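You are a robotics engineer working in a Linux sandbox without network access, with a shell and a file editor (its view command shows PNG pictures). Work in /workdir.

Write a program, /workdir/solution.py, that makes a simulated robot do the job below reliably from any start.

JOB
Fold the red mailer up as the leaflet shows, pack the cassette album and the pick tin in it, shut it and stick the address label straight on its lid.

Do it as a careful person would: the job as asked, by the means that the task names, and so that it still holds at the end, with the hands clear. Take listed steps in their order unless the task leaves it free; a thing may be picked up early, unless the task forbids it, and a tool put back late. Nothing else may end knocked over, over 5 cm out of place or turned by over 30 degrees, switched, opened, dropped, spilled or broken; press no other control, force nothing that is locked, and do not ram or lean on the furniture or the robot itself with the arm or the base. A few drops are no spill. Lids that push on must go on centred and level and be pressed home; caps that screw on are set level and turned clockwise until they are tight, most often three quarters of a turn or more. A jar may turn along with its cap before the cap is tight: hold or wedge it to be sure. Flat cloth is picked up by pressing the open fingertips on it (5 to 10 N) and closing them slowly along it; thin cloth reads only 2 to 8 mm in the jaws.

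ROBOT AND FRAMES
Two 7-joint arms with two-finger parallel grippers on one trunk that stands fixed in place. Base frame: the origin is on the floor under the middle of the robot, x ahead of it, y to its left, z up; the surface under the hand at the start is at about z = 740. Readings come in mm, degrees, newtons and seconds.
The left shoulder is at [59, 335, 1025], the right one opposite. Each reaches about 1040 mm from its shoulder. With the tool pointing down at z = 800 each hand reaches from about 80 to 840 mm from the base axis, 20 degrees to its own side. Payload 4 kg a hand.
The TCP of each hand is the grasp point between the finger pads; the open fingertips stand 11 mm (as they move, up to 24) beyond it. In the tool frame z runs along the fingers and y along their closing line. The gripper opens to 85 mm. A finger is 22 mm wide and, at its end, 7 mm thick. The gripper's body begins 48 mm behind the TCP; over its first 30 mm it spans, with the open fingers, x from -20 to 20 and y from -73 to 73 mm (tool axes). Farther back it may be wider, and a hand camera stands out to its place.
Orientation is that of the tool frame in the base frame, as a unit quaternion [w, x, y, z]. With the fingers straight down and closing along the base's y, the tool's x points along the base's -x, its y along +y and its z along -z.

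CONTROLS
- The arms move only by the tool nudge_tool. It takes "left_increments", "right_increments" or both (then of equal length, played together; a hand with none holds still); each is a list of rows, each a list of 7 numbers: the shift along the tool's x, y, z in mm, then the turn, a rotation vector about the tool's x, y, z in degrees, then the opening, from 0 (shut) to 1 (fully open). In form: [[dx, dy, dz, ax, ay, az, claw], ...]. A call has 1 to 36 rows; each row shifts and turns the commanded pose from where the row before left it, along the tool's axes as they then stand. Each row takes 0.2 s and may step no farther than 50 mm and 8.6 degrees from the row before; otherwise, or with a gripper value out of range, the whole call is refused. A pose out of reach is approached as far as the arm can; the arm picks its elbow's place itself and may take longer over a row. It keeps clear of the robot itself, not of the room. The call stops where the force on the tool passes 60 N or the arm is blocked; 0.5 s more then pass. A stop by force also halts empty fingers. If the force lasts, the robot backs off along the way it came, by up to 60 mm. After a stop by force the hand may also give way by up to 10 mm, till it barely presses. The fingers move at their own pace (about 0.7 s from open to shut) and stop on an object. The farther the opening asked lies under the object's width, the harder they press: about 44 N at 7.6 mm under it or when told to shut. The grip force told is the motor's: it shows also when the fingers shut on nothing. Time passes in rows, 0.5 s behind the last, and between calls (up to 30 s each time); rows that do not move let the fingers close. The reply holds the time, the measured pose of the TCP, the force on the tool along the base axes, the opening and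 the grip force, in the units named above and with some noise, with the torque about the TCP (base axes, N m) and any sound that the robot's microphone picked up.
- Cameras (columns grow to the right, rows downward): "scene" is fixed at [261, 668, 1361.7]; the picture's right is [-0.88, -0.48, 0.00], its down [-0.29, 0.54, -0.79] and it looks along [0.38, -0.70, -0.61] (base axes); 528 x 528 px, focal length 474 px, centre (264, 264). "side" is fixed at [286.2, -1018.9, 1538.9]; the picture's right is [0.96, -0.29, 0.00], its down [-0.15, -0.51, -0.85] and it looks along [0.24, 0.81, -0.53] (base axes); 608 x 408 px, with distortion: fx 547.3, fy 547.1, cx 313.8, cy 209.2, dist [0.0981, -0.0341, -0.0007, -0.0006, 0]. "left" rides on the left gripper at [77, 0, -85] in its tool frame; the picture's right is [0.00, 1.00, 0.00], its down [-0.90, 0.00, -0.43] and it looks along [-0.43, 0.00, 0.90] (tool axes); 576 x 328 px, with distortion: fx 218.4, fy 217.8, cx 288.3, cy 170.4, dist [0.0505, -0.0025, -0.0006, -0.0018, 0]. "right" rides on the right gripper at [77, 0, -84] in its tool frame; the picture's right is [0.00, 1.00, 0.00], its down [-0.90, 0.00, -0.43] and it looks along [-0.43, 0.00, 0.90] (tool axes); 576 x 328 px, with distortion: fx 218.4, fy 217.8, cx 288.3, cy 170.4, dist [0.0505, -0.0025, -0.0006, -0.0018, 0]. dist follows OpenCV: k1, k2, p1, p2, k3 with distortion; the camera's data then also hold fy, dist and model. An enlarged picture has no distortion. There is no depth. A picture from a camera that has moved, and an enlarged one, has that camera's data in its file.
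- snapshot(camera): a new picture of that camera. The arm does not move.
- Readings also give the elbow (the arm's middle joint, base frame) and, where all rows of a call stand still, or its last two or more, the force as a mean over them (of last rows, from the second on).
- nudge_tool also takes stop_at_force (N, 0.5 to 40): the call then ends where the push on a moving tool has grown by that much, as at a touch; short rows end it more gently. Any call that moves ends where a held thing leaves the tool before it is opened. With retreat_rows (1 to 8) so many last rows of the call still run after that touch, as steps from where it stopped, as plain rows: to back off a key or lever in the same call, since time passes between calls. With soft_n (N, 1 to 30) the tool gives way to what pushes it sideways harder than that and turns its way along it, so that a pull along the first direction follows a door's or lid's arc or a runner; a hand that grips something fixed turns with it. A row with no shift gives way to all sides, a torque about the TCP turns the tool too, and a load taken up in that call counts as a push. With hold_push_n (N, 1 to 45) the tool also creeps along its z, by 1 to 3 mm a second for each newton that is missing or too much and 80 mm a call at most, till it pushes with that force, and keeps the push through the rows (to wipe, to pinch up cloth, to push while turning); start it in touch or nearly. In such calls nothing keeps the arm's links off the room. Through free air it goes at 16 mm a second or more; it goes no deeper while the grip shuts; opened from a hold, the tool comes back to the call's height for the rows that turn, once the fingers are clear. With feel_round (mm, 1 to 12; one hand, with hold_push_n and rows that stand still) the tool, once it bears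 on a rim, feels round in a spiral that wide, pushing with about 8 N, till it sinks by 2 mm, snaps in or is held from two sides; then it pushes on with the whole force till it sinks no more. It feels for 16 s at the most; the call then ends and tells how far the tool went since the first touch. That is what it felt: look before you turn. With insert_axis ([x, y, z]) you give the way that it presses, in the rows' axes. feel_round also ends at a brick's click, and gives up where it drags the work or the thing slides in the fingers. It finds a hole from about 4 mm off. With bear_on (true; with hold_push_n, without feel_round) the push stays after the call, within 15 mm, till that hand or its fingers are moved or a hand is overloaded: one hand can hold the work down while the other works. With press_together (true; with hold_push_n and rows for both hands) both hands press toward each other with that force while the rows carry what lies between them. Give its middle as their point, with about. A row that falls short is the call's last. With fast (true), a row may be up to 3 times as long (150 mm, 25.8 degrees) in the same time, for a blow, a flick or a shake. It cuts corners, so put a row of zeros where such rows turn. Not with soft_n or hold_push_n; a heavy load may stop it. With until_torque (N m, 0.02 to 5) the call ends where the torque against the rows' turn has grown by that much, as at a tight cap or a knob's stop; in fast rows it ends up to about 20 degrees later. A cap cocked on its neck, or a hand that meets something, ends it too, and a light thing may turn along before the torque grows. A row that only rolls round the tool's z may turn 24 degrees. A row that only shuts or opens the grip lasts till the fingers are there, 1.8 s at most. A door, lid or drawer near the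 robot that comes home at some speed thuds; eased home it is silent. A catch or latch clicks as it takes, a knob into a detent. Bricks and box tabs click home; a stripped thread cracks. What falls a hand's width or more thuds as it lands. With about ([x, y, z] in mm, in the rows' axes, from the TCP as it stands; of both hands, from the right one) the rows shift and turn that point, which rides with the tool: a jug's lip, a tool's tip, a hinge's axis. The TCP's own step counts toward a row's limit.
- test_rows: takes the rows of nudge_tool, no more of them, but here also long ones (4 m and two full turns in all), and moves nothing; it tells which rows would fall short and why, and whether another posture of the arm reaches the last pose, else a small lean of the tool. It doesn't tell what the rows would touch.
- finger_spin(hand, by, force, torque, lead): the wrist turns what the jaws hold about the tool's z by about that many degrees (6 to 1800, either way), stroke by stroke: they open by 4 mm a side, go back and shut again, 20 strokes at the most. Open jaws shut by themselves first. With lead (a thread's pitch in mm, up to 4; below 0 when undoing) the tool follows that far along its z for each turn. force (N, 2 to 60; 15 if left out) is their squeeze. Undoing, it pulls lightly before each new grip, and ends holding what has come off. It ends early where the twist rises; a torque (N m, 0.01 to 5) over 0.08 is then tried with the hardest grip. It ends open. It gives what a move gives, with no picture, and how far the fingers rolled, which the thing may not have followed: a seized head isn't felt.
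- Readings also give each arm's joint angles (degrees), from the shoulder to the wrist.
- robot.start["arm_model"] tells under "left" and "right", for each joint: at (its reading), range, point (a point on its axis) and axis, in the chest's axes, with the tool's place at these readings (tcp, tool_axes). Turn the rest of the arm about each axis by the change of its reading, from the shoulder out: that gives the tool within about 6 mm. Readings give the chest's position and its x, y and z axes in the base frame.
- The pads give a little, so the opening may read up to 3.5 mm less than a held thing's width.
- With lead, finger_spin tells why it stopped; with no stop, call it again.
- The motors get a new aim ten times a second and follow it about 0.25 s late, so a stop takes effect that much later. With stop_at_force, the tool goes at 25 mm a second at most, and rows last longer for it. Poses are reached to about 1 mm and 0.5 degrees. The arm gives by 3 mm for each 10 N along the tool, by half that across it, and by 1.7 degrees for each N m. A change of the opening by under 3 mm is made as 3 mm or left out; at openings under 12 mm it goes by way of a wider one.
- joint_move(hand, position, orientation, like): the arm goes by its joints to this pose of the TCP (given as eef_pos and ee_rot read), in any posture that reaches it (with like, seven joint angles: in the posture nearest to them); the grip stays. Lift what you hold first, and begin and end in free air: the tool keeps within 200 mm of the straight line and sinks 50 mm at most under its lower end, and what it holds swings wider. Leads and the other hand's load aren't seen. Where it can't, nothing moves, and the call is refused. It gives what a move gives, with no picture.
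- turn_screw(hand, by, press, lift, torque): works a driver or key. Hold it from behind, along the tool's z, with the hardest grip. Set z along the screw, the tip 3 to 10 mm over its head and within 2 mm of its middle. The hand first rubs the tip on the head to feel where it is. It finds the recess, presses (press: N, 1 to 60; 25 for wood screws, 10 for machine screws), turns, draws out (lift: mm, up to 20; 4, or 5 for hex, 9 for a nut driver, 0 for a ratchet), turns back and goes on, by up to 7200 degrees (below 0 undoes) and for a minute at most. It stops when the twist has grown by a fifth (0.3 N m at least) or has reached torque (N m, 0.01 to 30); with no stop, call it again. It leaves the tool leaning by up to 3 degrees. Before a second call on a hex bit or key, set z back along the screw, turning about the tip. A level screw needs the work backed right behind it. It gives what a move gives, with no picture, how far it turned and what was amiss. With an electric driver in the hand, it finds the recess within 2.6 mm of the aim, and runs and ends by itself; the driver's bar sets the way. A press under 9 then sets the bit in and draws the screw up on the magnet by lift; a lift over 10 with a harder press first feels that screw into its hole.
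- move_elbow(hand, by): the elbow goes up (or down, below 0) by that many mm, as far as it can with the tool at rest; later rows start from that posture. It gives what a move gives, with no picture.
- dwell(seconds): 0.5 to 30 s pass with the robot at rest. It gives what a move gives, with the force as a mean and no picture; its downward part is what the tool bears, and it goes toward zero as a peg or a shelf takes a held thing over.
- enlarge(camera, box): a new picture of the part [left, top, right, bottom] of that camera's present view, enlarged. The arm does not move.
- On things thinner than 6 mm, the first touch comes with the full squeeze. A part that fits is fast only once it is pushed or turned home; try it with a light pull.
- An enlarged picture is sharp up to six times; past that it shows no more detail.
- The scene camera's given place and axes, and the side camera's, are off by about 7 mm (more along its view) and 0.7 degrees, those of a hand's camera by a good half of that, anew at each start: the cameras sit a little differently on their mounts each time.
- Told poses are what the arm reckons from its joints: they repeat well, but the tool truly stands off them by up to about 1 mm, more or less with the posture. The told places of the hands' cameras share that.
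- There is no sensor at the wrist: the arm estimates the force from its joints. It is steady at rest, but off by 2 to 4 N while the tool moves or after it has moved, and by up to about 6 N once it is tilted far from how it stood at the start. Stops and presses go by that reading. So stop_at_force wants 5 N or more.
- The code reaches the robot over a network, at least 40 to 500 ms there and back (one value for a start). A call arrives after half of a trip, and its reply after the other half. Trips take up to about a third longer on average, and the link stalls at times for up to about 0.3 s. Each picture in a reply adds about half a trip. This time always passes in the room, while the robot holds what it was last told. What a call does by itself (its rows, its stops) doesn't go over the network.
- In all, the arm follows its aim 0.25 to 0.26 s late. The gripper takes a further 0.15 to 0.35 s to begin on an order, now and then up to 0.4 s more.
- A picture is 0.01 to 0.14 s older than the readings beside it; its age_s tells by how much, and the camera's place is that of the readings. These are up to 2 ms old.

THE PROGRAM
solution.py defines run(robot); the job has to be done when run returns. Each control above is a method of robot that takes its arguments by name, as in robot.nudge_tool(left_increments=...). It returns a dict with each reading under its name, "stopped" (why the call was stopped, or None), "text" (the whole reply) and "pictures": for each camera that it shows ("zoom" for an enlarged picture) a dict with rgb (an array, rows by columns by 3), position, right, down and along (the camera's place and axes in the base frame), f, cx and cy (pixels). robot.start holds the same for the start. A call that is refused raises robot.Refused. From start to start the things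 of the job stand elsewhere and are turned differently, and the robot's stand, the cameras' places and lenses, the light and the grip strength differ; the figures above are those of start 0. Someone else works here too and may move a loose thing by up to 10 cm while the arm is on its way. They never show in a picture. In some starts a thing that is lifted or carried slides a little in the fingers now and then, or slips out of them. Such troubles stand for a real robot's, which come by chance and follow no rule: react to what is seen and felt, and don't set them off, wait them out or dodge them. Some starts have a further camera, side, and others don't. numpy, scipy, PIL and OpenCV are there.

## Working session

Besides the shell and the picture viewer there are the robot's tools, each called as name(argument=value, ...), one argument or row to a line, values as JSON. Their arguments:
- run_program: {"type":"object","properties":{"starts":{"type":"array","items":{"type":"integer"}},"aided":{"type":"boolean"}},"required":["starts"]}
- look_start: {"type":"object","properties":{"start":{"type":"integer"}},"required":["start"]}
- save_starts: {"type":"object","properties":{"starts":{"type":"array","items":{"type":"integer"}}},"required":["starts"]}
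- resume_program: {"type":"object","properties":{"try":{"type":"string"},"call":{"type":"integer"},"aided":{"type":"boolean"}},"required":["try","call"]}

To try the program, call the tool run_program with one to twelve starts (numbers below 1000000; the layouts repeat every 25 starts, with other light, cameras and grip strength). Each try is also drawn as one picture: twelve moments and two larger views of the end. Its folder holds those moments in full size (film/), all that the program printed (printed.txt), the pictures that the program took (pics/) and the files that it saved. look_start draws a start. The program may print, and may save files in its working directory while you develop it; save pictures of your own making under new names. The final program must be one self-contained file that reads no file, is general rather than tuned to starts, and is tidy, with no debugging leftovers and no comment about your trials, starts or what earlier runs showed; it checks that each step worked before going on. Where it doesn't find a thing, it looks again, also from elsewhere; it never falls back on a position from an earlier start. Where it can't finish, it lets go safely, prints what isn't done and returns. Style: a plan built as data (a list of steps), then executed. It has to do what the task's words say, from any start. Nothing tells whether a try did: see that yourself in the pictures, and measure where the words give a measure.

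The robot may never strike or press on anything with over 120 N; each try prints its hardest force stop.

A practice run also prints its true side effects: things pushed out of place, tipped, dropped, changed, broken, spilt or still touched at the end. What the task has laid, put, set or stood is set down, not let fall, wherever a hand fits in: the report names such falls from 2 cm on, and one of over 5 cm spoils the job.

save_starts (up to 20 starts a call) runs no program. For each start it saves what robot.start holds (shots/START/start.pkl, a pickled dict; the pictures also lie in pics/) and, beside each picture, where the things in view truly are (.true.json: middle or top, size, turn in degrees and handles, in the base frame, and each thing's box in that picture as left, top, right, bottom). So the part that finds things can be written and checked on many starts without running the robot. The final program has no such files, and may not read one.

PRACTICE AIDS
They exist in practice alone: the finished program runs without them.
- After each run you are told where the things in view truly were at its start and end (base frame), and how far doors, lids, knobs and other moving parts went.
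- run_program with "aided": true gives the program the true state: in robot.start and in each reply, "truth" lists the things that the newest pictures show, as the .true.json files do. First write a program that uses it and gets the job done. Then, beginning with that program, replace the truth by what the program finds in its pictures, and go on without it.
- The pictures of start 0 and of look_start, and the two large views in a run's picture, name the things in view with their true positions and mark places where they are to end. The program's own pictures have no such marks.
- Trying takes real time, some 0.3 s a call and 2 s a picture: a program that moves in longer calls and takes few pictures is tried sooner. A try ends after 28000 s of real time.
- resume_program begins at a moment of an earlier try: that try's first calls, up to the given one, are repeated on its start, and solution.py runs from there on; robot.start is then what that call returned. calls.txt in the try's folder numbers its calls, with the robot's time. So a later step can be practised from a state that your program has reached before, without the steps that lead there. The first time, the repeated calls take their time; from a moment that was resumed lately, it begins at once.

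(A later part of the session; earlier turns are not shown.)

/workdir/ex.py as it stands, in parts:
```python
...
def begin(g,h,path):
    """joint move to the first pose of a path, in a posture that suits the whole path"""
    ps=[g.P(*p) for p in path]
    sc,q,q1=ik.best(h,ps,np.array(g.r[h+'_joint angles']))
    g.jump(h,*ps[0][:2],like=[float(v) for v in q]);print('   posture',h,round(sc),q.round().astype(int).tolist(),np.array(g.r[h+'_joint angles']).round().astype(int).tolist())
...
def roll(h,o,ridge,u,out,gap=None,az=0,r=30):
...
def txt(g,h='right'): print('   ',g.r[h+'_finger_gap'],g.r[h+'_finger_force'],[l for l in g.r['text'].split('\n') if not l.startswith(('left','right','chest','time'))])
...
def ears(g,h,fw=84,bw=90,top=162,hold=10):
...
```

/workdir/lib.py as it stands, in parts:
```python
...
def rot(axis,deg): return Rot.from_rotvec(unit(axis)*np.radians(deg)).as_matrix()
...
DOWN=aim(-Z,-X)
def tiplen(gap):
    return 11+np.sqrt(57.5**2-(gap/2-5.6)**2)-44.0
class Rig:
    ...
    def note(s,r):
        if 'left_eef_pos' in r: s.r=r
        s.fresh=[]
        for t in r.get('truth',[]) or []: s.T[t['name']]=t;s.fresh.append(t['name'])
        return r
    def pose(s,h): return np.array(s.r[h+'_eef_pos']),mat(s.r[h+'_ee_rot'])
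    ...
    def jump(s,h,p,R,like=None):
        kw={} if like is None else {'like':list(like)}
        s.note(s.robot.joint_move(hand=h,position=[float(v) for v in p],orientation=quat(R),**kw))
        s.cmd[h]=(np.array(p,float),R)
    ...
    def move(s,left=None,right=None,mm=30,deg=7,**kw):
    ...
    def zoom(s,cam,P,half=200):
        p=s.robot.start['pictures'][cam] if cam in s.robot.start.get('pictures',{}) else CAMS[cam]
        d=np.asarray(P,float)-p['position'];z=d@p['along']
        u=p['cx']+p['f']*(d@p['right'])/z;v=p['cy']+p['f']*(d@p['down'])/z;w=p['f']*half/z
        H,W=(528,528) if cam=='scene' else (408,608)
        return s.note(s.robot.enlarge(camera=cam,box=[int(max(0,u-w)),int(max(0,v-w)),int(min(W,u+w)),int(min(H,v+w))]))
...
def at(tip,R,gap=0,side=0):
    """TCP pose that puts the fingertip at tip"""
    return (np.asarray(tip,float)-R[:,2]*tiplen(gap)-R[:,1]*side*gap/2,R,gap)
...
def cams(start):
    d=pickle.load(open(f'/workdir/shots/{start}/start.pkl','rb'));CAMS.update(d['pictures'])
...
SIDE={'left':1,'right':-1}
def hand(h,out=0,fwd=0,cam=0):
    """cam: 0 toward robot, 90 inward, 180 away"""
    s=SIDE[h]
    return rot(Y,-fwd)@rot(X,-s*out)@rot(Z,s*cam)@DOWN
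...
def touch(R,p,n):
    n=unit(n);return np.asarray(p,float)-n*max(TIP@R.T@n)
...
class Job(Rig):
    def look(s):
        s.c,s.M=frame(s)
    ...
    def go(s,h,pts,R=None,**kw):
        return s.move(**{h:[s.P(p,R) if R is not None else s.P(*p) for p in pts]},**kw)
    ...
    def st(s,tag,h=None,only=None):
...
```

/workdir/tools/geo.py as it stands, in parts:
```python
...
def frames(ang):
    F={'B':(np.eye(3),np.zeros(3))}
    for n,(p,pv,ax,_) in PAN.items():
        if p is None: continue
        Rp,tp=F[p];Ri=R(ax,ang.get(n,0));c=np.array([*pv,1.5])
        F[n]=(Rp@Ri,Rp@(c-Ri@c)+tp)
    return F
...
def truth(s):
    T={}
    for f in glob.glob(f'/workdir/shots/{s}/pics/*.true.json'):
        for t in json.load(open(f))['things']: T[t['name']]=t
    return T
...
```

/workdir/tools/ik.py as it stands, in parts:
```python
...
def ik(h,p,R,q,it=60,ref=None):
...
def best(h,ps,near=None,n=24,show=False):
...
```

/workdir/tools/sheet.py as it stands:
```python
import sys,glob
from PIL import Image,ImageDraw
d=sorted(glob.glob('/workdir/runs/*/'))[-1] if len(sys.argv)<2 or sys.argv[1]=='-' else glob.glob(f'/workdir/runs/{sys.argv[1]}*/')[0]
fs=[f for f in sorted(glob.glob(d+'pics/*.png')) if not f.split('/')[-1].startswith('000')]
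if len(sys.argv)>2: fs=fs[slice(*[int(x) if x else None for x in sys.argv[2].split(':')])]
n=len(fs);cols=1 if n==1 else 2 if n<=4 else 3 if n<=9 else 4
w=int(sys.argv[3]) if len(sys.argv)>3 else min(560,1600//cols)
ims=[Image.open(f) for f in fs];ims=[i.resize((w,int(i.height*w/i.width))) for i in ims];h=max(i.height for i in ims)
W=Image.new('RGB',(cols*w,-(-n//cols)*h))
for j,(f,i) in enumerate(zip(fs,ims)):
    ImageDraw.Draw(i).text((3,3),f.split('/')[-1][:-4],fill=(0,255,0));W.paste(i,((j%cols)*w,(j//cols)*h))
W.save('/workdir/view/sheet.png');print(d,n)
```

```bash
cd /workdir; python3 -c "
import sys;sys.path[:0]=['tools']
import geo,json
T=geo.truth(22)
for k in T:
    if 'right' in k and 'wall' in k or k=='red mailer': print(json.dumps(T[k])[:600])
"
cat > solution.py <<'E'
import sys;sys.path[:0]=['/workdir','/workdir/tools']
from ex import *
def run(robot):
    g=Job(robot);cams(22);g.note(robot.snapshot(camera='left'));g.look()
    h='right';u=-10
    R=hand(h);g.st('start',h);txt(g)
    W=lambda gap,z,o=90:([u,-(o-gap/2),z],R,gap)
    g.go(h,[W(30,20),W(33,12),W(33,6)],mm=3,deg=3);g.st('low',h);txt(g)
    for gp in (28,24,20,16,13,10):
        g.go(h,[W(gp,6)]*3);g.st('g%d'%gp,h);txt(g)
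    g.note(robot.snapshot(camera='left'))
    g.go(h,[W(10,3.5)]*2);g.st('down',h);txt(g)
    g.go(h,[W(14,4)]*3);g.st('open',h);txt(g)
    g.go(h,[W(24,5,93)]*3);g.st('open',h);txt(g)
    g.go(h,[W(24,100,93)]);g.st('out',h)
E
```

```text
{"name": "red mailer", "centre": [633.0, 1.0, 741.0], "size": [176.0, 108.0, 3.0], "yaw": -85.0, "tilt": 0, "foot_top_z": [740.0, 743.0], "box": [89, 173, 205, 232]}
{"name": "red mailer right wall top", "centre": [646.0, -141.0, 741.0], "moves": "turns", "axis": [-1.0, -0.09, 0.0], "pivot": [645.0, -138.0, 741.0], "now": 0.0, "shut_open": [90.0, 0.0], "box": [56, 186, 89, 233]}
{"name": "red mailer right outer wall", "centre": [643.0, -112.0, 741.0], "moves": "turns", "axis": [-1.0, -0.09, 0.0], "pivot": [641.0, -87.0, 741.0], "now": -0.0, "shut_open": [90.0, 0.0], "box": [58, 181, 118, 235]}
{"name": "red mailer right inner wall", "centre": [648.0, -169.0, 741.0], "handles": [[649.0, -186.0, 741.0]], "moves": "turns", "axis": [-1.0, -0.09, 0.0], "pivot": [646.0, -144.0, 741.0], "now": 0.0, "shut_open": [90.0, 0.0], "box": [26, 186, 86, 235]}
```

resume_program(
  try="runs/033_start22",
  call=93,
  aided=true,
)

```text
start 22: the program ran to its end; ended at 330 s after 13 calls; force stops 0; side effects: order box is still touched; order box back is still touched; order box left back ear is still touched; picture: runs/034_start22/film.png
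truly, at the start (base frame, mm): red mailer middle [633.0, 1.0, 741.0], turned -85.0 degrees; cassette album middle [741.0, 218.0, 774.0], turned -69.0 degrees; red mailer inside top [637.0, 2.0, 743.0], turned -85.0 degrees; pick tin middle [746.0, 333.0, 750.0], turned -102.0 degrees; address label middle [728.0, -198.0, 816.0], turned -106.0 degrees; red mailer left inner wall middle [619.0, 172.0, 741.0], turned to 0.0 degrees (shut 90.0, open 0.0); red mailer left front ear middle [546.0, 103.0, 741.0], turned to -0.0 degrees (shut 90.0, open 0.0); red mailer left wall top middle [621.0, 144.0, 741.0], turned to 0.0 degrees (shut 90.0, open 0.0); red mailer left outer wall middle [624.0, 115.0, 741.0], turned to -0.0 degrees (shut 90.0, open 0.0); red mailer left back ear middle [702.0, 116.0, 741.0], turned to 0.0 degrees (shut 90.0, open 0.0); red mailer right front ear middle [565.0, -113.0, 741.0], turned to -0.0 degrees (shut 90.0, open 0.0); red mailer front wall middle [555.0, -5.0, 741.0], turned to 0.0 degrees (shut 90.0, open 0.0); red mailer right wall top middle [646.0, -141.0, 741.0], turned to 0.0 degrees (shut 90.0, open 0.0); red mailer right outer wall middle [643.0, -112.0, 741.0], turned to -0.0 degrees (shut 90.0, open 0.0); red mailer right inner wall middle [648.0, -169.0, 741.0], turned to 0.0 degrees (shut 90.0, open 0.0); red mailer left lid wing middle [783.0, 110.0, 741.0], turned to 0.0 degrees (shut 90.0, open 0.0)
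truly, at the end (base frame, mm): red mailer middle [506.0, -1.0, 742.0], turned -89.0 degrees; cassette album middle [741.0, 218.0, 774.0], turned -69.0 degrees; red mailer inside top [510.0, -1.0, 743.0], turned -89.0 degrees; pick tin middle [746.0, 333.0, 750.0], turned -102.0 degrees; address label middle [728.0, -198.0, 816.0], turned -106.0 degrees; red mailer left back ear middle [560.0, 109.0, 766.0], turned to 0.5 degrees (shut 90.0, open 0.0); red mailer left outer wall middle [504.0, 113.0, 742.0], turned to 0.9 degrees (shut 90.0, open 0.0); red mailer right wall top middle [507.0, -86.0, 794.0], turned to 69.8 degrees (shut 90.0, open 0.0); red mailer right lid wing middle [569.0, -95.0, 846.0], turned to 0.5 degrees (shut 90.0, open 0.0); red mailer left wall top middle [504.0, 142.0, 742.0], turned to 0.0 degrees (shut 90.0, open 0.0); red mailer left lid wing middle [565.0, 96.0, 846.0], turned to 3.8 degrees (shut 90.0, open 0.0); red mailer back wall middle [562.0, 0.0, 767.0], turned to 85.7 degrees (shut 90.0, open 0.0); red mailer right inner wall middle [507.0, -82.0, 770.0], turned to 107.8 degrees (shut 90.0, open 0.0); red mailer right outer wall middle [507.0, -89.0, 767.0], turned to 89.7 degrees (shut 90.0, open 0.0); red mailer left inner wall middle [504.0, 171.0, 743.0], turned to -0.0 degrees (shut 90.0, open 0.0); red mailer right front ear middle [474.0, -86.0, 768.0], turned to 89.5 degrees (shut 90.0, open 0.0)
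truly, parts that move: red mailer left inner wall turns from 90 (shut) to 0 (open) degrees: 0 at the start, 0 to 0 on the way, -0 at the end; red mailer left front ear turns from 90 (shut) to 0 (open) degrees: -0 at the start, -0.2 to -0 on the way, -0.2 at the end; red mailer left wall top turns from 90 (shut) to 0 (open) degrees: 0 at the start, 0 to 0 on the way, 0 at the end; red mailer left outer wall turns from 90 (shut) to 0 (open) degrees: -0 at the start, -0 to 0.9 on the way, 0.9 at the end; red mailer left back ear turns from 90 (shut) to 0 (open) degrees: 0 at the start, -0.4 to 0.5 on the way, 0.5 at the end; red mailer right front ear turns from 90 (shut) to 0 (open) degrees: -0 at the start, -0 to 94.9 on the way, 89.5 at the end; red mailer front wall turns from 90 (shut) to 0 (open) degrees: 0 at the start, 0 to 86 on the way, 83.9 at the end; red mailer right wall top turns from 90 (shut) to 0 (open) degrees: 0 at the start, 0 to 97.4 on the way, 69.8 at the end
309 start box[506, -1, 741] 1 0 | BW=86 LLW=4 LOW=1 RBE=90 RFE=89 RIW=49 ROW=88 RWT=97 | r[-10.2 -77.7  24.7] F[2.  2.2 2.6] e0  
    26.5 0.9 []
312 low box[506, -1, 742] 1 0 | BW=86 FW=86 LLW=4 LOW=1 RBE=90 RFE=90 RIW=55 ROW=89 RWT=97 | r[-10.6 -73.3   4.7] F[ 1.1 -0.4  1.5] e1  
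    33.6 1.8 []
314 g28 box[506, 0, 742] 1 0 | BW=86 FW=86 LLW=4 LOW=1 RBE=89 RFE=89 RIW=62 ROW=89 RWT=97 | r[-11.1 -76.1   4.1] F[ 0.8 -2.3 -0.6] e2  
    27.5 2.1 []
316 g24 box[506, 0, 742] 1 0 | BW=86 FW=86 LLW=4 LOW=1 RBE=89 RFE=89 RIW=63 ROW=89 RWT=96 | r[-10.6 -76.7   4.8] F[ 0.6  1.3 -0.4] e2  
    26.9 6.6 []
317 g20 box[506, 0, 742] 1 0 | BW=86 FW=84 LLW=4 LOW=1 RBE=89 RFE=89 RIW=82 ROW=89 RWT=84 | r[-10.9 -79.3   5.1] F[ 0.6  1.  -0.5] e1  
    22.1 4.6 []
319 g16 box[506, -1, 742] 1 0 | BW=86 FW=84 LLW=4 LOW=1 RBE=89 RFE=89 RIW=95 ROW=89 RWT=76 | r[-10.6 -81.5   5.2] F[-0.3  1.   0. ] e1  
    17.6 5.7 []
321 g13 box[506, -1, 741] 1 0 | BW=86 FW=84 LLW=4 LOW=1 RBE=89 RFE=89 RIW=103 ROW=89 RWT=71 | r[-10.9 -82.8   5.3] F[1.4 0.7 2.5] e1  
    14.5 3.4 []
323 g10 box[506, -1, 741] 1 0 | BW=86 FW=84 LLW=4 LOW=1 RBE=90 RFE=90 RIW=108 ROW=90 RWT=70 | r[-11.  -84.4   5.4] F[1.5 1.2 2.2] e1  
    11.1 2.5 []
325 down box[506, -1, 741] 1 0 | BW=86 FW=84 LLW=4 LOW=1 RBE=90 RFE=90 RIW=108 ROW=90 RWT=70 | r[-11.1 -84.4   4.4] F[1.3 0.9 4.2] e1  
    11.1 3.3 []
326 open box[506, -1, 742] 1 0 | BW=86 FW=84 LLW=4 LOW=1 RBE=90 RFE=90 RIW=108 ROW=90 RWT=70 | r[-11.5 -82.6   2.5] F[-0.8 -2.  -0.5] e2  
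    14.5 0.6 []
328 open box[506, -1, 742] 1 0 | BW=86 FW=84 LLW=4 LOW=1 RBE=90 RFE=90 RIW=108 ROW=90 RWT=70 | r[-10.7 -79.9   3.9] F[-0.5 -0.2 -0.3] e2  
    24.4 0.1 []
329 out box[506, -1, 742] 1 0 | BW=86 LLW=4 LOW=1 RFE=90 RIW=108 ROW=90 RWT=70 | r[ -9.9 -80.3  99.3] F[-1.3  0.4 -0.1] e1
```

```bash
cd /workdir; tail -3 runs/034_start22/calls.txt
cat > solution.py <<'E'
import sys;sys.path[:0]=['/workdir','/workdir/tools']
from ex import *
def run(robot):
    g=Job(robot);cams(22);g.note(robot.snapshot(camera='left'));g.look()
    h='right';u=-5
    R=hand(h);g.st('start',h);txt(g)
    g.go(h,[([u,-82,70],R,0)]*3,mm=10);g.st('above',h)
    for z in (56,54,52,50,48,46):
        g.go(h,[([u,-82,z],R,0)]*3,mm=3);g.st('z%d'%z,h);txt(g)
    g.go(h,[([u,-82,100],R,0)]);g.st('out',h)
    g.note(robot.snapshot(camera='left'))
    g.note(robot.snapshot(camera='right'))
E
```

```text
104 326.4 s nudge_tool
105 327.8 s nudge_tool
106 329.4 s nudge_tool
```

resume_program(
  try="runs/034_start22",
  call=106,
  aided=true,
)

```text
start 22: the program ran to its end; ended at 344 s after 11 calls; force stops 0; side effects: order box is still touched; order box back is still touched; order box left back ear is still touched; picture: runs/035_start22/film.png
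truly, at the start (base frame, mm): red mailer middle [633.0, 1.0, 741.0], turned -85.0 degrees; cassette album middle [741.0, 218.0, 774.0], turned -69.0 degrees; red mailer inside top [637.0, 2.0, 743.0], turned -85.0 degrees; pick tin middle [746.0, 333.0, 750.0], turned -102.0 degrees; address label middle [728.0, -198.0, 816.0], turned -106.0 degrees; red mailer left inner wall middle [619.0, 172.0, 741.0], turned to 0.0 degrees (shut 90.0, open 0.0); red mailer left front ear middle [546.0, 103.0, 741.0], turned to -0.0 degrees (shut 90.0, open 0.0); red mailer left wall top middle [621.0, 144.0, 741.0], turned to 0.0 degrees (shut 90.0, open 0.0); red mailer left outer wall middle [624.0, 115.0, 741.0], turned to -0.0 degrees (shut 90.0, open 0.0); red mailer left back ear middle [702.0, 116.0, 741.0], turned to 0.0 degrees (shut 90.0, open 0.0); red mailer right front ear middle [565.0, -113.0, 741.0], turned to -0.0 degrees (shut 90.0, open 0.0); red mailer front wall middle [555.0, -5.0, 741.0], turned to 0.0 degrees (shut 90.0, open 0.0); red mailer right wall top middle [646.0, -141.0, 741.0], turned to 0.0 degrees (shut 90.0, open 0.0); red mailer right outer wall middle [643.0, -112.0, 741.0], turned to -0.0 degrees (shut 90.0, open 0.0); red mailer right inner wall middle [648.0, -169.0, 741.0], turned to 0.0 degrees (shut 90.0, open 0.0); red mailer left lid wing middle [783.0, 110.0, 741.0], turned to 0.0 degrees (shut 90.0, open 0.0)
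truly, at the end (base frame, mm): red mailer middle [506.0, -1.0, 742.0], turned -89.0 degrees; cassette album middle [741.0, 218.0, 774.0], turned -69.0 degrees; red mailer inside top [510.0, -1.0, 743.0], turned -89.0 degrees; pick tin middle [746.0, 333.0, 750.0], turned -102.0 degrees; address label middle [728.0, -198.0, 816.0], turned -106.0 degrees; red mailer left back ear middle [560.0, 109.0, 766.0], turned to 0.5 degrees (shut 90.0, open 0.0); red mailer left outer wall middle [504.0, 113.0, 742.0], turned to 0.9 degrees (shut 90.0, open 0.0); red mailer right wall top middle [507.0, -86.0, 794.0], turned to 69.9 degrees (shut 90.0, open 0.0); red mailer right lid wing middle [569.0, -95.0, 846.0], turned to 0.5 degrees (shut 90.0, open 0.0); red mailer left wall top middle [504.0, 142.0, 742.0], turned to 0.0 degrees (shut 90.0, open 0.0); red mailer left lid wing middle [565.0, 96.0, 846.0], turned to 3.8 degrees (shut 90.0, open 0.0); red mailer back wall middle [562.0, 0.0, 767.0], turned to 85.8 degrees (shut 90.0, open 0.0); red mailer right inner wall middle [507.0, -81.0, 770.0], turned to 107.5 degrees (shut 90.0, open 0.0); red mailer right outer wall middle [507.0, -89.0, 767.0], turned to 89.7 degrees (shut 90.0, open 0.0); red mailer left inner wall middle [504.0, 171.0, 743.0], turned to -0.0 degrees (shut 90.0, open 0.0); red mailer right front ear middle [474.0, -86.0, 768.0], turned to 89.4 degrees (shut 90.0, open 0.0)
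truly, parts that move: red mailer left inner wall turns from 90 (shut) to 0 (open) degrees: 0 at the start, 0 to 0 on the way, -0 at the end; red mailer left front ear turns from 90 (shut) to 0 (open) degrees: -0 at the start, -0 to -0 on the way, -0 at the end; red mailer left wall top turns from 90 (shut) to 0 (open) degrees: 0 at the start, 0 to 0 on the way, 0 at the end; red mailer left outer wall turns from 90 (shut) to 0 (open) degrees: -0 at the start, -0 to 0.9 on the way, 0.9 at the end; red mailer left back ear turns from 90 (shut) to 0 (open) degrees: 0 at the start, 0 to 0.5 on the way, 0.5 at the end; red mailer right front ear turns from 90 (shut) to 0 (open) degrees: -0 at the start, -0 to 90.3 on the way, 89.4 at the end; red mailer front wall turns from 90 (shut) to 0 (open) degrees: 0 at the start, 0 to 86 on the way, 83.9 at the end; red mailer right wall top turns from 90 (shut) to 0 (open) degrees: 0 at the start, 0 to 97.4 on the way, 69.9 at the end
329 start box[506, -1, 742] 1 0 | BW=86 LLW=4 LOW=1 RFE=90 RIW=108 ROW=90 RWT=70 | r[-10.1 -80.4  99.3] F[-1.3  0.4 -0.1] e0  
    24.4 0.1 []
332 above box[506, -1, 742] 1 0 | BW=86 LLW=4 LOW=1 RBE=90 RFE=90 RIW=108 ROW=90 RWT=70 | r[ -5.3 -81.4  69.8] F[ 0.1 -0.5 -0.4] e1  
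334 z56 box[506, -1, 742] 1 0 | BW=86 LLW=4 LOW=1 RBE=90 RFE=90 RIW=108 ROW=90 RWT=70 | r[ -5.7 -81.7  55.7] F[0.6 0.1 0.4] e1  
    0.0 18.8 []
335 z54 box[506, -1, 741] 1 0 | BW=86 LLW=4 LOW=1 RBE=90 RFE=90 RIW=108 ROW=90 RWT=70 | r[ -5.5 -81.6  55.4] F[ 0.6 -0.1  2.7] e2  
    0.0 18.7 []
337 z52 box[506, -1, 741] 1 0 | BW=86 LLW=4 LOW=1 RBE=90 RFE=90 RIW=108 ROW=90 RWT=70 | r[ -5.5 -81.4  55.2] F[-0.4 -1.1  6.9] e3  
    0.0 18.4 []
338 z50 box[506, -1, 741] 1 0 | BW=86 LLW=4 LOW=1 RBE=90 RFE=90 RIW=108 ROW=90 RWT=70 | r[ -5.4 -81.7  55.2] F[-0.8 -1.5  8.9] e5  
    0.0 18.8 []
340 z48 box[506, -1, 741] 1 0 | BW=86 LLW=4 LOW=1 RBE=90 RFE=90 RIW=108 ROW=90 RWT=70 | r[ -5.4 -81.6  55.1] F[-1.7 -2.2 12.7] e7  
    0.0 18.6 []
341 z46 box[506, -1, 741] 1 0 | BW=86 LLW=4 LOW=1 RBE=90 RFE=90 RIW=108 ROW=90 RWT=70 | r[ -5.4 -81.5  55. ] F[-2.5 -2.8 16.4] e9  
    0.0 18.5 []
343 out box[506, -1, 742] 1 0 | BW=86 LLW=4 LOW=1 RFE=89 RIW=108 ROW=90 RWT=70 | r[ -5.5 -81.7  98.9] F[ 0.   1.1 -0.7] e1
```

```bash
cd /workdir; python3 tools/sheet.py - -2: 800
cat > solution.py <<'E'
import sys;sys.path[:0]=['/workdir','/workdir/tools']
from ex import *
def run(robot):
    g=Job(robot);cams(22);g.note(robot.snapshot(camera='left'));g.look()
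    h='right';u=-10
    R=hand(h);g.st('start',h);txt(g)
    W=lambda gap,z,o=90:([u,-(o-max(gap,9.5)/2),z],R,gap)
    for gp in (7,3):
        g.go(h,[W(gp,5)]*3);g.st('g%d'%gp,h);txt(g)
    g.go(h,[W(14,5)]*3);g.st('open',h);txt(g)
    g.go(h,[W(24,5,93)]*3);g.st('open',h);txt(g)
    g.go(h,[W(24,70,93)]);g.st('out',h)
    g.go(h,[([u,-82,70],R,0)]*3,mm=10)
    for z in (52,46,40,34):
        g.go(h,[([u,-82,z],R,0)]*3,mm=3);g.st('z%d'%z,h);txt(g)
    g.go(h,[([u,-82,100],R,0)]);g.st('out',h)
E
```

```text
/workdir/runs/035_start22/ 2
```

View /workdir/view/sheet.png

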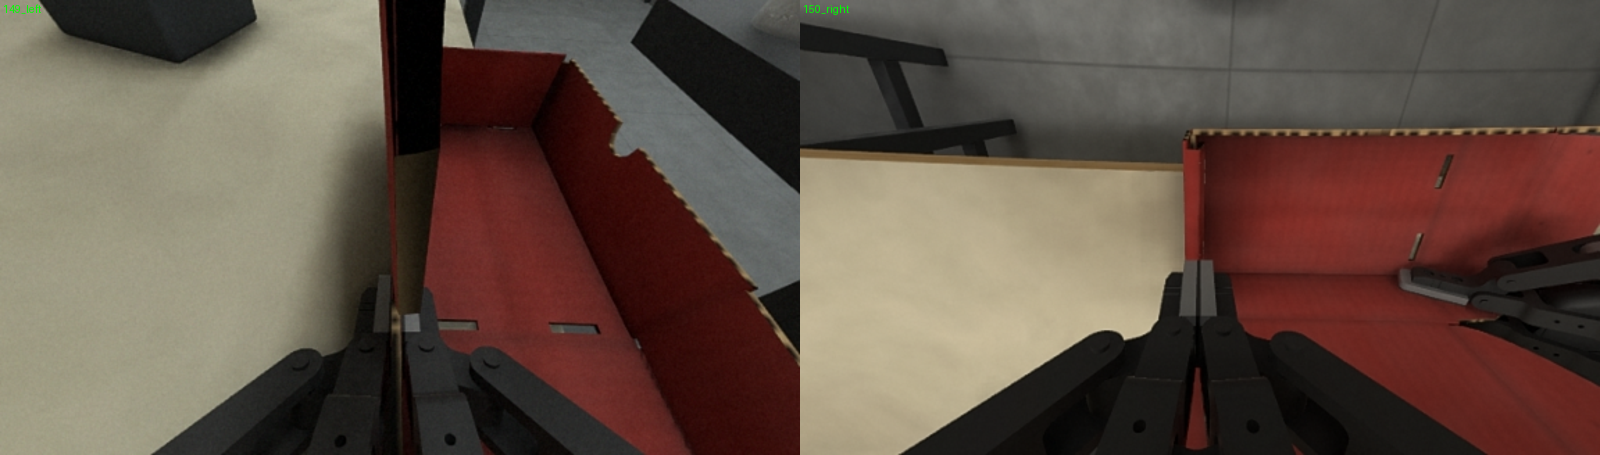

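resume_program(
  try="runs/034_start22",
  call=101,
  aided=true,
)

```text
start 22: the program ran to its end; ended at 342 s after 12 calls; force stops 0; side effects: order box is still touched; order box back is still touched; order box left back ear is still touched; picture: runs/036_start22/film.png
truly, at the start (base frame, mm): red mailer middle [633.0, 1.0, 741.0], turned -85.0 degrees; cassette album middle [741.0, 218.0, 774.0], turned -69.0 degrees; red mailer inside top [637.0, 2.0, 743.0], turned -85.0 degrees; pick tin middle [746.0, 333.0, 750.0], turned -102.0 degrees; address label middle [728.0, -198.0, 816.0], turned -106.0 degrees; red mailer left inner wall middle [619.0, 172.0, 741.0], turned to 0.0 degrees (shut 90.0, open 0.0); red mailer left front ear middle [546.0, 103.0, 741.0], turned to -0.0 degrees (shut 90.0, open 0.0); red mailer left wall top middle [621.0, 144.0, 741.0], turned to 0.0 degrees (shut 90.0, open 0.0); red mailer left outer wall middle [624.0, 115.0, 741.0], turned to -0.0 degrees (shut 90.0, open 0.0); red mailer left back ear middle [702.0, 116.0, 741.0], turned to 0.0 degrees (shut 90.0, open 0.0); red mailer right front ear middle [565.0, -113.0, 741.0], turned to -0.0 degrees (shut 90.0, open 0.0); red mailer front wall middle [555.0, -5.0, 741.0], turned to 0.0 degrees (shut 90.0, open 0.0); red mailer right wall top middle [646.0, -141.0, 741.0], turned to 0.0 degrees (shut 90.0, open 0.0); red mailer right outer wall middle [643.0, -112.0, 741.0], turned to -0.0 degrees (shut 90.0, open 0.0); red mailer right inner wall middle [648.0, -169.0, 741.0], turned to 0.0 degrees (shut 90.0, open 0.0); red mailer left lid wing middle [783.0, 110.0, 741.0], turned to 0.0 degrees (shut 90.0, open 0.0)
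truly, at the end (base frame, mm): red mailer middle [506.0, -1.0, 742.0], turned -89.0 degrees; cassette album middle [741.0, 218.0, 774.0], turned -69.0 degrees; red mailer inside top [510.0, -1.0, 743.0], turned -89.0 degrees; pick tin middle [746.0, 333.0, 750.0], turned -102.0 degrees; address label middle [728.0, -198.0, 816.0], turned -106.0 degrees; red mailer left back ear middle [560.0, 109.0, 766.0], turned to 0.5 degrees (shut 90.0, open 0.0); red mailer left outer wall middle [504.0, 113.0, 742.0], turned to 0.9 degrees (shut 90.0, open 0.0); red mailer right wall top middle [507.0, -86.0, 792.0], turned to 92.4 degrees (shut 90.0, open 0.0); red mailer right lid wing middle [569.0, -95.0, 846.0], turned to 0.5 degrees (shut 90.0, open 0.0); red mailer left wall top middle [504.0, 142.0, 742.0], turned to 0.0 degrees (shut 90.0, open 0.0); red mailer left lid wing middle [565.0, 96.0, 846.0], turned to 3.8 degrees (shut 90.0, open 0.0); red mailer back wall middle [562.0, 0.0, 767.0], turned to 85.8 degrees (shut 90.0, open 0.0); red mailer right inner wall middle [507.0, -82.0, 767.0], turned to 86.8 degrees (shut 90.0, open 0.0); red mailer right outer wall middle [507.0, -89.0, 767.0], turned to 89.4 degrees (shut 90.0, open 0.0); red mailer left inner wall middle [503.0, 171.0, 743.0], turned to -0.0 degrees (shut 90.0, open 0.0); red mailer right front ear middle [474.0, -86.0, 768.0], turned to 89.4 degrees (shut 90.0, open 0.0)
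truly, parts that move: red mailer left inner wall turns from 90 (shut) to 0 (open) degrees: 0 at the start, 0 to 0 on the way, -0 at the end; red mailer left front ear turns from 90 (shut) to 0 (open) degrees: -0 at the start, -0 to -0 on the way, -0 at the end; red mailer left wall top turns from 90 (shut) to 0 (open) degrees: 0 at the start, 0 to 0 on the way, 0 at the end; red mailer left outer wall turns from 90 (shut) to 0 (open) degrees: -0 at the start, -0 to 0.9 on the way, 0.9 at the end; red mailer left back ear turns from 90 (shut) to 0 (open) degrees: 0 at the start, 0 to 0.5 on the way, 0.5 at the end; red mailer right front ear turns from 90 (shut) to 0 (open) degrees: -0 at the start, -0 to 90.3 on the way, 89.4 at the end; red mailer front wall turns from 90 (shut) to 0 (open) degrees: 0 at the start, 0 to 86 on the way, 83.9 at the end; red mailer right wall top turns from 90 (shut) to 0 (open) degrees: 0 at the start, 0 to 97.4 on the way, 92.4 at the end
323 start box[506, -1, 741] 1 0 | BW=86 FW=84 LLW=4 LOW=1 RBE=90 RFE=90 RIW=108 ROW=90 RWT=70 | r[-11.2 -84.4   5.2] F[1.5 1.2 2.2] e0  
    11.1 3.0 []
325 g7 box[506, -1, 742] 1 0 | BW=86 FW=84 LLW=4 LOW=1 RBE=90 RFE=90 RIW=109 ROW=90 RWT=71 | r[-10.9 -85.3   5.3] F[-1.  -0.3  2. ] e1  
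    9.7 6.9 []
327 g3 box[506, -1, 742] 1 0 | BW=86 FW=84 LLW=4 LOW=1 RBE=90 RFE=90 RIW=109 ROW=90 RWT=71 | r[-10.7 -85.4   5.3] F[-0.9  0.4  1.4] e1  
    9.7 15.5 []
328 open box[506, -1, 742] 1 0 | BW=86 FW=84 LLW=4 LOW=1 RBE=90 RFE=89 RIW=103 ROW=90 RWT=76 | r[-10.  -82.7   4.3] F[ 0.4 -0.3 -0.7] e1  
    14.5 0.7 []
330 open box[506, -1, 742] 1 0 | BW=86 FW=84 LLW=4 LOW=1 RBE=89 RFE=89 RIW=102 ROW=90 RWT=77 | r[ -9.9 -80.6   4.4] F[ 0.4 -1.  -0.7] e1  
    23.5 0.1 []
332 out box[506, -1, 742] 1 0 | BW=86 LLW=4 LOW=1 RBE=89 RFE=89 RIW=102 ROW=90 RWT=77 | r[ -9.5 -80.9  69.1] F[ 0.2  0.2 -0.9] e1  
336 z52 box[506, -1, 741] 1 0 | BW=86 LLW=4 LOW=1 RBE=89 RFE=89 RIW=98 ROW=90 RWT=81 | r[-10.1 -81.1  54.1] F[-1.   0.   6.8] e2  ['heard: click, click']
    0.0 21.0 ['heard: click, click']
337 z46 box[506, -1, 741] 1 0 | BW=86 LLW=4 LOW=1 RBE=90 RFE=90 RIW=94 ROW=90 RWT=87 | r[-10.2 -79.8  53.1] F[-0.7 -0.1 15.3] e7  
    0.0 20.5 []
339 z40 box[506, -1, 741] 1 0 | BW=86 LLW=4 LOW=1 RBE=90 RFE=90 RIW=90 ROW=90 RWT=90 | r[-10.2 -79.8  52.6] F[-4.5 -2.2 26.2] e13  
    0.0 20.5 []
341 z34 box[506, -1, 741] 1 0 | BW=86 LLW=4 LOW=1 RBE=90 RFE=90 RIW=88 ROW=91 RWT=93 | r[-10.  -79.8  52.3] F[-6.5 -4.  35.4] e18  
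    0.0 20.9 []
342 out box[506, -1, 742] 1 0 | BW=86 LLW=4 LOW=1 RFE=89 RIW=87 ROW=89 RWT=92 | r[-10.3 -81.5  99.3] F[ 0.4 -0.8 -1.4] e1
```

```bash
cd /workdir; tail -1 runs/036_start22/calls.txt
cat >> ex.py <<'E'
def unclamp(g,h='left'):
    s=SIDE[h];RS=hand(h,62,0,90);tp=np.array([54,s*72,3+11*np.sin(np.radians(62))])
    p,R=g.pose(h);g.move(**{h:[(p+[0,0,5],R,a) for a in(0,10,20,30,30)]})
    g.go(h,[(tp+[0,0,8],RS,30),(tp+[0,s*85,8],RS,30),(tp+[0,s*110,80],RS,30)],mm=15);g.st('unclamp',h)
def holdwall(g,h,u=-10,z=25):
    s=SIDE[h];R=hand(h)
    g.go(h,[([u,s*85.2,80],R,30)]*2+[([u,s*85.2,z],R,30)],mm=15)
    g.go(h,[([u,s*85.2,z],R,a) for a in(20,14,8,0,0,0)]+[([u,s*85.2,z-4],R,0)]);g.st('hold',h);txt(g,h)
def side(g,h,edge=484):
    s=SIDE[h];u=-10
    u0=edge-g.c[0]-20
    A=[roll(h,a,.92*a,u0+(u-u0)*np.clip((a-15)/40,0,1),38,40,15*(1-np.clip((a-15)/40,0,1))) for a in range(0,66,5)]
    B=[roll(h,o,rd,u,out,gp,r=34) for o,rd,out,gp in((72,70,38,44),(80,80,38,44),(87,90,38,44))]
    C=[roll(h,o,rd,u,out,gp,r=34) for o,rd,out,gp in((88,105,32,None),(88,120,24,None),(88,135,16,None),(89,150,9,None))]
    R=hand(h);W=lambda gap,z,o=90:([u,s*(o-max(gap,9.5)/2),z],R,gap)
    D=[W(30,20),W(33,12),W(33,6)]
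    p,R0,gp=A[0]
    pre=[(p+[-10,s*45,110],R0,gp),(p+[-10,s*45,-5],R0,gp),(p+[0,0,-5],R0,gp)]
    begin(g,h,pre+A+B+C+D)
    g.go(h,pre)
    g.go(h,A[:7],mm=8);g.st('30',h);g.go(h,A[7:],mm=8);g.st('65',h)
    g.go(h,B,mm=5,deg=3);g.st('B',h)
    g.go(h,C,mm=5,deg=3);g.st('C',h)
    g.go(h,D,mm=3,deg=3);g.st('D',h)
    g.go(h,[W(a,6) for a in(28,24,20,16,12,7,3,0,0,0)]);g.st('pinch',h);txt(g,h)
    g.go(h,[W(14,6),W(20,6),W(24,6,93),W(24,70,93)]+[([u,s*82,70],R,0)]*3);g.st('out',h)
    g.go(h,[([u,s*82,56],R,0),([u,s*82,40],R,0)],mm=3);g.st('press',h)
    g.go(h,[([u,s*82,100],R,0)]);g.st('done',h)
E
cat > solution.py <<'E'
import sys;sys.path[:0]=['/workdir','/workdir/tools']
from ex import *
def run(robot):
    g=Job(robot);cams(22);g.note(robot.snapshot(camera='left'));g.look()
    holdwall(g,'right');unclamp(g);g.note(robot.snapshot(camera='scene'));g.st('x');g.look()
    ears(g,'left',85,85)
    side(g,'left')
    g.zoom('side',g.c+[0,0,40],170)
E
```

```text
113 342.0 s nudge_tool
```

resume_program(
  try="runs/036_start22",
  call=113,
  aided=true,
)

```text
start 22: the program ran to its end; ended at 428 s after 26 calls; force stops 0; side effects: order box right side is still touched; order box right inner is still touched; picture: runs/037_start22/film.png
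truly, at the start (base frame, mm): red mailer middle [633.0, 1.0, 741.0], turned -85.0 degrees; cassette album middle [741.0, 218.0, 774.0], turned -69.0 degrees; red mailer inside top [637.0, 2.0, 743.0], turned -85.0 degrees; pick tin middle [746.0, 333.0, 750.0], turned -102.0 degrees; address label middle [728.0, -198.0, 816.0], turned -106.0 degrees; red mailer left inner wall middle [619.0, 172.0, 741.0], turned to 0.0 degrees (shut 90.0, open 0.0); red mailer left front ear middle [546.0, 103.0, 741.0], turned to -0.0 degrees (shut 90.0, open 0.0); red mailer left wall top middle [621.0, 144.0, 741.0], turned to 0.0 degrees (shut 90.0, open 0.0); red mailer left outer wall middle [624.0, 115.0, 741.0], turned to -0.0 degrees (shut 90.0, open 0.0); red mailer left back ear middle [702.0, 116.0, 741.0], turned to 0.0 degrees (shut 90.0, open 0.0); red mailer right front ear middle [565.0, -113.0, 741.0], turned to -0.0 degrees (shut 90.0, open 0.0); red mailer front wall middle [555.0, -5.0, 741.0], turned to 0.0 degrees (shut 90.0, open 0.0); red mailer right wall top middle [646.0, -141.0, 741.0], turned to 0.0 degrees (shut 90.0, open 0.0); red mailer right outer wall middle [643.0, -112.0, 741.0], turned to -0.0 degrees (shut 90.0, open 0.0); red mailer right inner wall middle [648.0, -169.0, 741.0], turned to 0.0 degrees (shut 90.0, open 0.0); red mailer left lid wing middle [783.0, 110.0, 741.0], turned to 0.0 degrees (shut 90.0, open 0.0)
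truly, at the end (base frame, mm): red mailer middle [507.0, 1.0, 742.0], turned -89.0 degrees; cassette album middle [741.0, 218.0, 774.0], turned -69.0 degrees; red mailer inside top [511.0, 1.0, 743.0], turned -89.0 degrees; pick tin middle [746.0, 333.0, 750.0], turned -102.0 degrees; address label middle [728.0, -198.0, 816.0], turned -106.0 degrees; red mailer right wall top middle [508.0, -84.0, 792.0], turned to 92.5 degrees (shut 90.0, open 0.0); red mailer right outer wall middle [508.0, -88.0, 767.0], turned to 89.5 degrees (shut 90.0, open 0.0); red mailer right inner wall middle [508.0, -81.0, 767.0], turned to 88.1 degrees (shut 90.0, open 0.0); red mailer right front ear middle [476.0, -85.0, 768.0], turned to 89.4 degrees (shut 90.0, open 0.0); red mailer right back ear middle [541.0, -84.0, 767.0], turned to 89.4 degrees (shut 90.0, open 0.0); red mailer left wall top middle [505.0, 86.0, 792.0], turned to 93.0 degrees (shut 90.0, open 0.0); red mailer left lid wing middle [565.0, 97.0, 846.0], turned to 4.9 degrees (shut 90.0, open 0.0); red mailer right lid wing middle [570.0, -93.0, 846.0], turned to 0.4 degrees (shut 90.0, open 0.0); red mailer left inner wall middle [505.0, 82.0, 767.0], turned to 86.2 degrees (shut 90.0, open 0.0); red mailer left outer wall middle [505.0, 89.0, 767.0], turned to 89.4 degrees (shut 90.0, open 0.0); red mailer left front ear middle [473.0, 85.0, 768.0], turned to 89.4 degrees (shut 90.0, open 0.0)
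truly, parts that move: red mailer left inner wall turns from 90 (shut) to 0 (open) degrees: 0 at the start, 0 to 101.5 on the way, 86.2 at the end; red mailer left front ear turns from 90 (shut) to 0 (open) degrees: -0 at the start, -0.2 to 161.2 on the way, 89.4 at the end; red mailer left wall top turns from 90 (shut) to 0 (open) degrees: 0 at the start, 0 to 95.3 on the way, 93 at the end; red mailer left outer wall turns from 90 (shut) to 0 (open) degrees: -0 at the start, -0.1 to 90.8 on the way, 89.4 at the end; red mailer left back ear turns from 90 (shut) to 0 (open) degrees: 0 at the start, 0 to 157.3 on the way, 90.1 at the end; red mailer right front ear turns from 90 (shut) to 0 (open) degrees: -0 at the start, -0 to 90.1 on the way, 89.4 at the end; red mailer front wall turns from 90 (shut) to 0 (open) degrees: 0 at the start, 0 to 85 on the way, 85 at the end; red mailer right wall top turns from 90 (shut) to 0 (open) degrees: 0 at the start, 0 to 92.8 on the way, 92.5 at the end
348 hold box[506, -1, 741] 1 0 | BW=86 LLW=4 LOW=1 RBE=90 RFE=90 RIW=88 ROW=90 RWT=92 | r[ -9.1 -85.3  24.6] F[-1.7 -1.9  6.2] e4  
    9.7 25.5 []
354 unclamp box[506, 2, 742] 1 0 | BW=86 FW=85 LLW=4 RBE=89 RFE=89 RIW=88 ROW=90 RWT=92 | l[ 53.4 182.3  82.1] F[ 3.   1.8 -0.4] e10  
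354 x box[506, 2, 742] 1 0 | BW=86 FW=85 LLW=4 RBE=89 RFE=89 RIW=88 ROW=90 RWT=92 |  
   posture left 19 [-50, 70, -80, 125, 59, 34, 121] [-50, 70, -80, 125, 58, 34, 122]
364 ear box[507, 1, 742] 1 0 | FW=85 LFE=161 RBE=89 RFE=89 RIW=88 ROW=90 RWT=92 | l[-33.3  58.6  19.5] F[2.1 1.6 1.6] e0  
383 ear box[507, 1, 742] 1 0 | BW=86 LBE=157 LFE=95 LLW=4 RBE=89 RFE=89 RIW=88 ROW=90 RWT=92 | l[32.5 58.6 19.7] F[-1.   2.2  1.9] e1  
397 off box[507, 1, 742] 1 0 | BW=86 FW=85 LLW=5 RBE=89 RFE=89 RIW=88 ROW=90 RWT=92 | l[ 19.8 169.6  80.6] F[0.6 1.8 0.9] e1  
   posture left 20 [-66, 73, -82, 123, 60, 39, 121] [-66, 72, -81, 123, 60, 38, 121]
406 30 box[508, 0, 744] 1 1 | BW=86 FW=85 LIW=8 LOW=32 LWT=9 RBE=90 RFE=90 RIW=88 ROW=90 RWT=92 | l[-32.9 180.6  37.4] F[-0.6  3.6 -1. ] e0  
409 65 box[508, 1, 742] 1 0 | LBE=93 LFE=95 LIW=6 LLW=5 LOW=84 LWT=7 RBE=89 RFE=89 RIW=88 ROW=90 RWT=92 | l[-10.3 111.1  68.3] F[0.5 2.9 2.4] e0  
412 B box[507, 0, 742] 1 0 | LBE=96 LFE=95 LIW=11 LLW=5 LOW=91 LWT=67 RBE=89 RFE=89 RIW=88 ROW=90 RWT=92 | l[-10.5  70.3  48. ] F[1.7 4.9 3.5] e1  
415 C box[507, 0, 742] 1 0 | LBE=90 LFE=90 LIW=52 LOW=88 LWT=95 RBE=89 RFE=89 RIW=88 ROW=90 RWT=92 | l[-10.4  76.2  24.6] F[ 0.6 -1.2  5.6] e1  
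418 D box[507, 0, 742] 1 0 | FW=85 LBE=89 LFE=89 LIW=58 LOW=88 LWT=95 RBE=89 RFE=89 RIW=88 ROW=90 RWT=92 | l[-10.5  73.    5.4] F[1.1 0.5 4.1] e1  
421 pinch box[507, 1, 742] 1 0 | LBE=90 LFE=89 LIW=102 LOW=90 LWT=79 RBE=89 RFE=89 RIW=88 ROW=90 RWT=92 | l[-10.3  84.1   5.3] F[-1.4 -2.6  0.6] e1  
    9.2 14.8 []
423 out box[507, 1, 741] 1 0 | LBE=89 LFE=89 LIW=100 LLW=5 LOW=90 LWT=79 RBE=89 RFE=89 RIW=88 ROW=90 RWT=92 | l[-10.6  81.6  69. ] F[-0.2 -0.1  1.8] e1  
426 press box[507, 1, 741] 1 0 | LBE=90 LFE=90 LIW=87 LLW=5 LOW=90 LWT=94 RBE=89 RFE=89 RIW=88 ROW=90 RWT=92 | l[-9.9 79.5 52.3] F[-5.8  2.6 27.1] e13  ['heard: click, click']
428 done box[507, 1, 742] 1 0 | LFE=89 LIW=86 LLW=5 LOW=89 LWT=93 RBE=89 RFE=89 RIW=88 ROW=90 RWT=92 | l[-10.3  82.2  99.6] F[-0.1  0.6  1. ] e1
```

```bash
cd /workdir; python3 -c "
import sys;sys.path[:0]=['tools']
import geo,json
T=geo.truth(22)
for k in T:
    if 'lid' in k or 'flap' in k or 'red' not in k or 'inside' in k: print(json.dumps(T[k])[:600])
"; tail -1 runs/037_start22/calls.txt; python3 tools/sheet.py - -1: 700
```

```text
{"name": "cassette album", "centre": [741.0, 218.0, 774.0], "size": [109.0, 17.0, 69.0], "yaw": -69.0, "tilt": 0, "foot_top_z": [740.0, 809.0], "box": [241, 234, 300, 283]}
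{"name": "red mailer inside", "top": [637.0, 2.0, 743.0], "size": [132.0, 81.0], "yaw": -85.0}
{"name": "pick tin", "centre": [746.0, 333.0, 750.0], "size": [83.0, 53.0, 20.0], "yaw": -102.0, "tilt": 0, "foot_top_z": [740.0, 760.0], "box": [305, 234, 350, 264]}
{"name": "address label", "centre": [728.0, -198.0, 816.0], "size": [90.0, 60.0, 0.0], "yaw": -106.0, "tilt": 0, "foot_top_z": [815.0, 816.0], "box": [-25, 259, 52, 298]}
{"name": "red mailer left lid wing", "centre": [783.0, 110.0, 741.0], "handles": [[794.0, 126.0, 741.0]], "moves": "turns", "axis": [1.0, 0.09, 0.0], "pivot": [782.0, 91.0, 741.0], "now": 0.0, "shut_open": [90.0, 0.0], "box": [210, 243, 237, 276]}
139 427.9 s enlarge
/workdir/runs/037_start22/ 1
```

View /workdir/view/sheet.png

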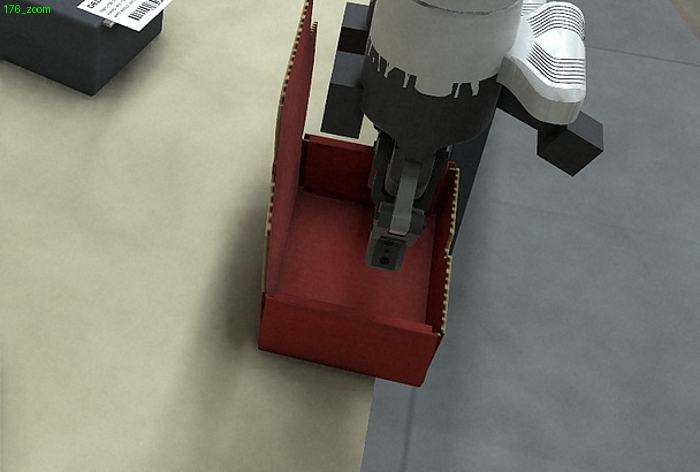

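```bash
cd /workdir
cat >> ex.py <<'E'
def W(tip,R,gap): return at(tip,R,gap)
def beginw(g,h,ps):
    sc,q,q1=ik.best(h,ps,np.array(g.r[h+'_joint angles']))
    g.jump(h,*ps[0][:2],like=[float(v) for v in q]);print('   posture',h,round(sc),q.round().astype(int).tolist())
def thing(g,n):
    t=g.T[n];print('   ',n,t['centre'],t['yaw'],t['tilt'],t['size']);return np.array(t['centre']),t['yaw']
E
cat > solution.py <<'E'
import sys;sys.path[:0]=['/workdir','/workdir/tools']
from ex import *
def run(robot):
    g=Job(robot);cams(22);g.note(robot.snapshot(camera='scene'));g.look()
    h='right';R=hand(h)
    g.go('left',[([-10,150,160],hand('left',20),0)])
    g.go(h,[([-9,-85.2,28],R,0)],mm=3)
    g.c=np.array([565.,0,740]);g.M=np.eye(3)
    g.go(h,[([-9,-85.2,28],R,0),([-9,-85.2,22],R,0)],mm=8);g.st('moved',h);g.look()
    RL=hand('left',25,25)
    def lid(a):
        R_,t=geo.frames(dict(BW=86,L=a))['L'];return (touch(RL,R_@[105+70,35,3]+t,-R_[:,2]),RL,0)
    g.go('left',[([0,100,150],RL,0)]+[lid(a) for a in range(20,-61,-10)],mm=10);g.st('lid','left')
    g.note(robot.dwell(seconds=4));g.note(robot.snapshot(camera='left'));g.st('lid')
    g.go('left',[lid(-40),lid(-20),lid(0),([0,100,230],RL,40)]);g.note(robot.snapshot(camera='left'));g.st('lid')
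    g.go(h,[([-9,-85.2,24],R,a) for a in(10,20,30,30)]+[([-9,-85.2,100],R,30),([-40,-250,200],R,30)])
    g.note(robot.snapshot(camera='scene'));g.st('free');g.look()
    c,yaw=thing(g,'cassette album')
    h='left'
    R0=rot(Z,yaw+180)@DOWN
    spot=np.array([740.,170,740]);az=-10
    M=rot(Z,az)
    def lay(a,dz=0,gap=0,out=0):
        Q=M@rot(Y,-a);R=Q@rot(Z,90)@DOWN
        return W(spot+Q@[8.5,0,47+out]+[0,0,dz],R,17)[:2]+(gap,)
    pick=[W([*c[:2],860],R0,50),W([*c[:2],787],R0,50)]
    beginw(g,h,pick+[lay(0,20),lay(62)])
    g.move(left=pick[:1]*2+pick[1:],mm=15)
    p=W([*c[:2],787],R0,17)[0]
    g.move(left=[(p,R0,a) for a in(35,25,15,8,8,8)]);txt(g,h)
    g.move(left=[(p+[0,0,15],R0,8),lay(0,15,8),lay(62,12,8)],mm=15,deg=5);thing(g,'cassette album')
    g.move(left=[lay(62,0,8)],mm=3);thing(g,'cassette album');g.st('down',h)
    g.move(left=[lay(62,0,a) for a in(16,22,22)]);thing(g,'cassette album')
    Q=M@rot(Y,-62);R=Q@rot(Z,90)@DOWN
    R2=M@rot(Y,-45)@rot(Z,90)@DOWN
    def low(tip,R): return (spot+M@np.array(tip)-R[:,2]*tiplen(22)+(R[:,1]*np.sign(R[2,1]))*11,R,22)
    g.move(left=[low([-55,0,24],R)],mm=4);thing(g,'cassette album')
    g.move(left=[low([-62,0,10],R2)],mm=3,deg=3);thing(g,'cassette album')
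    g.move(left=[low([-80,0,10],R2)],mm=3);thing(g,'cassette album');g.st('laid',h)
    g.move(left=[low([-100,0,120],R2)]);g.note(robot.snapshot(camera='scene'));thing(g,'cassette album')
E

```

```text
(no output)
```

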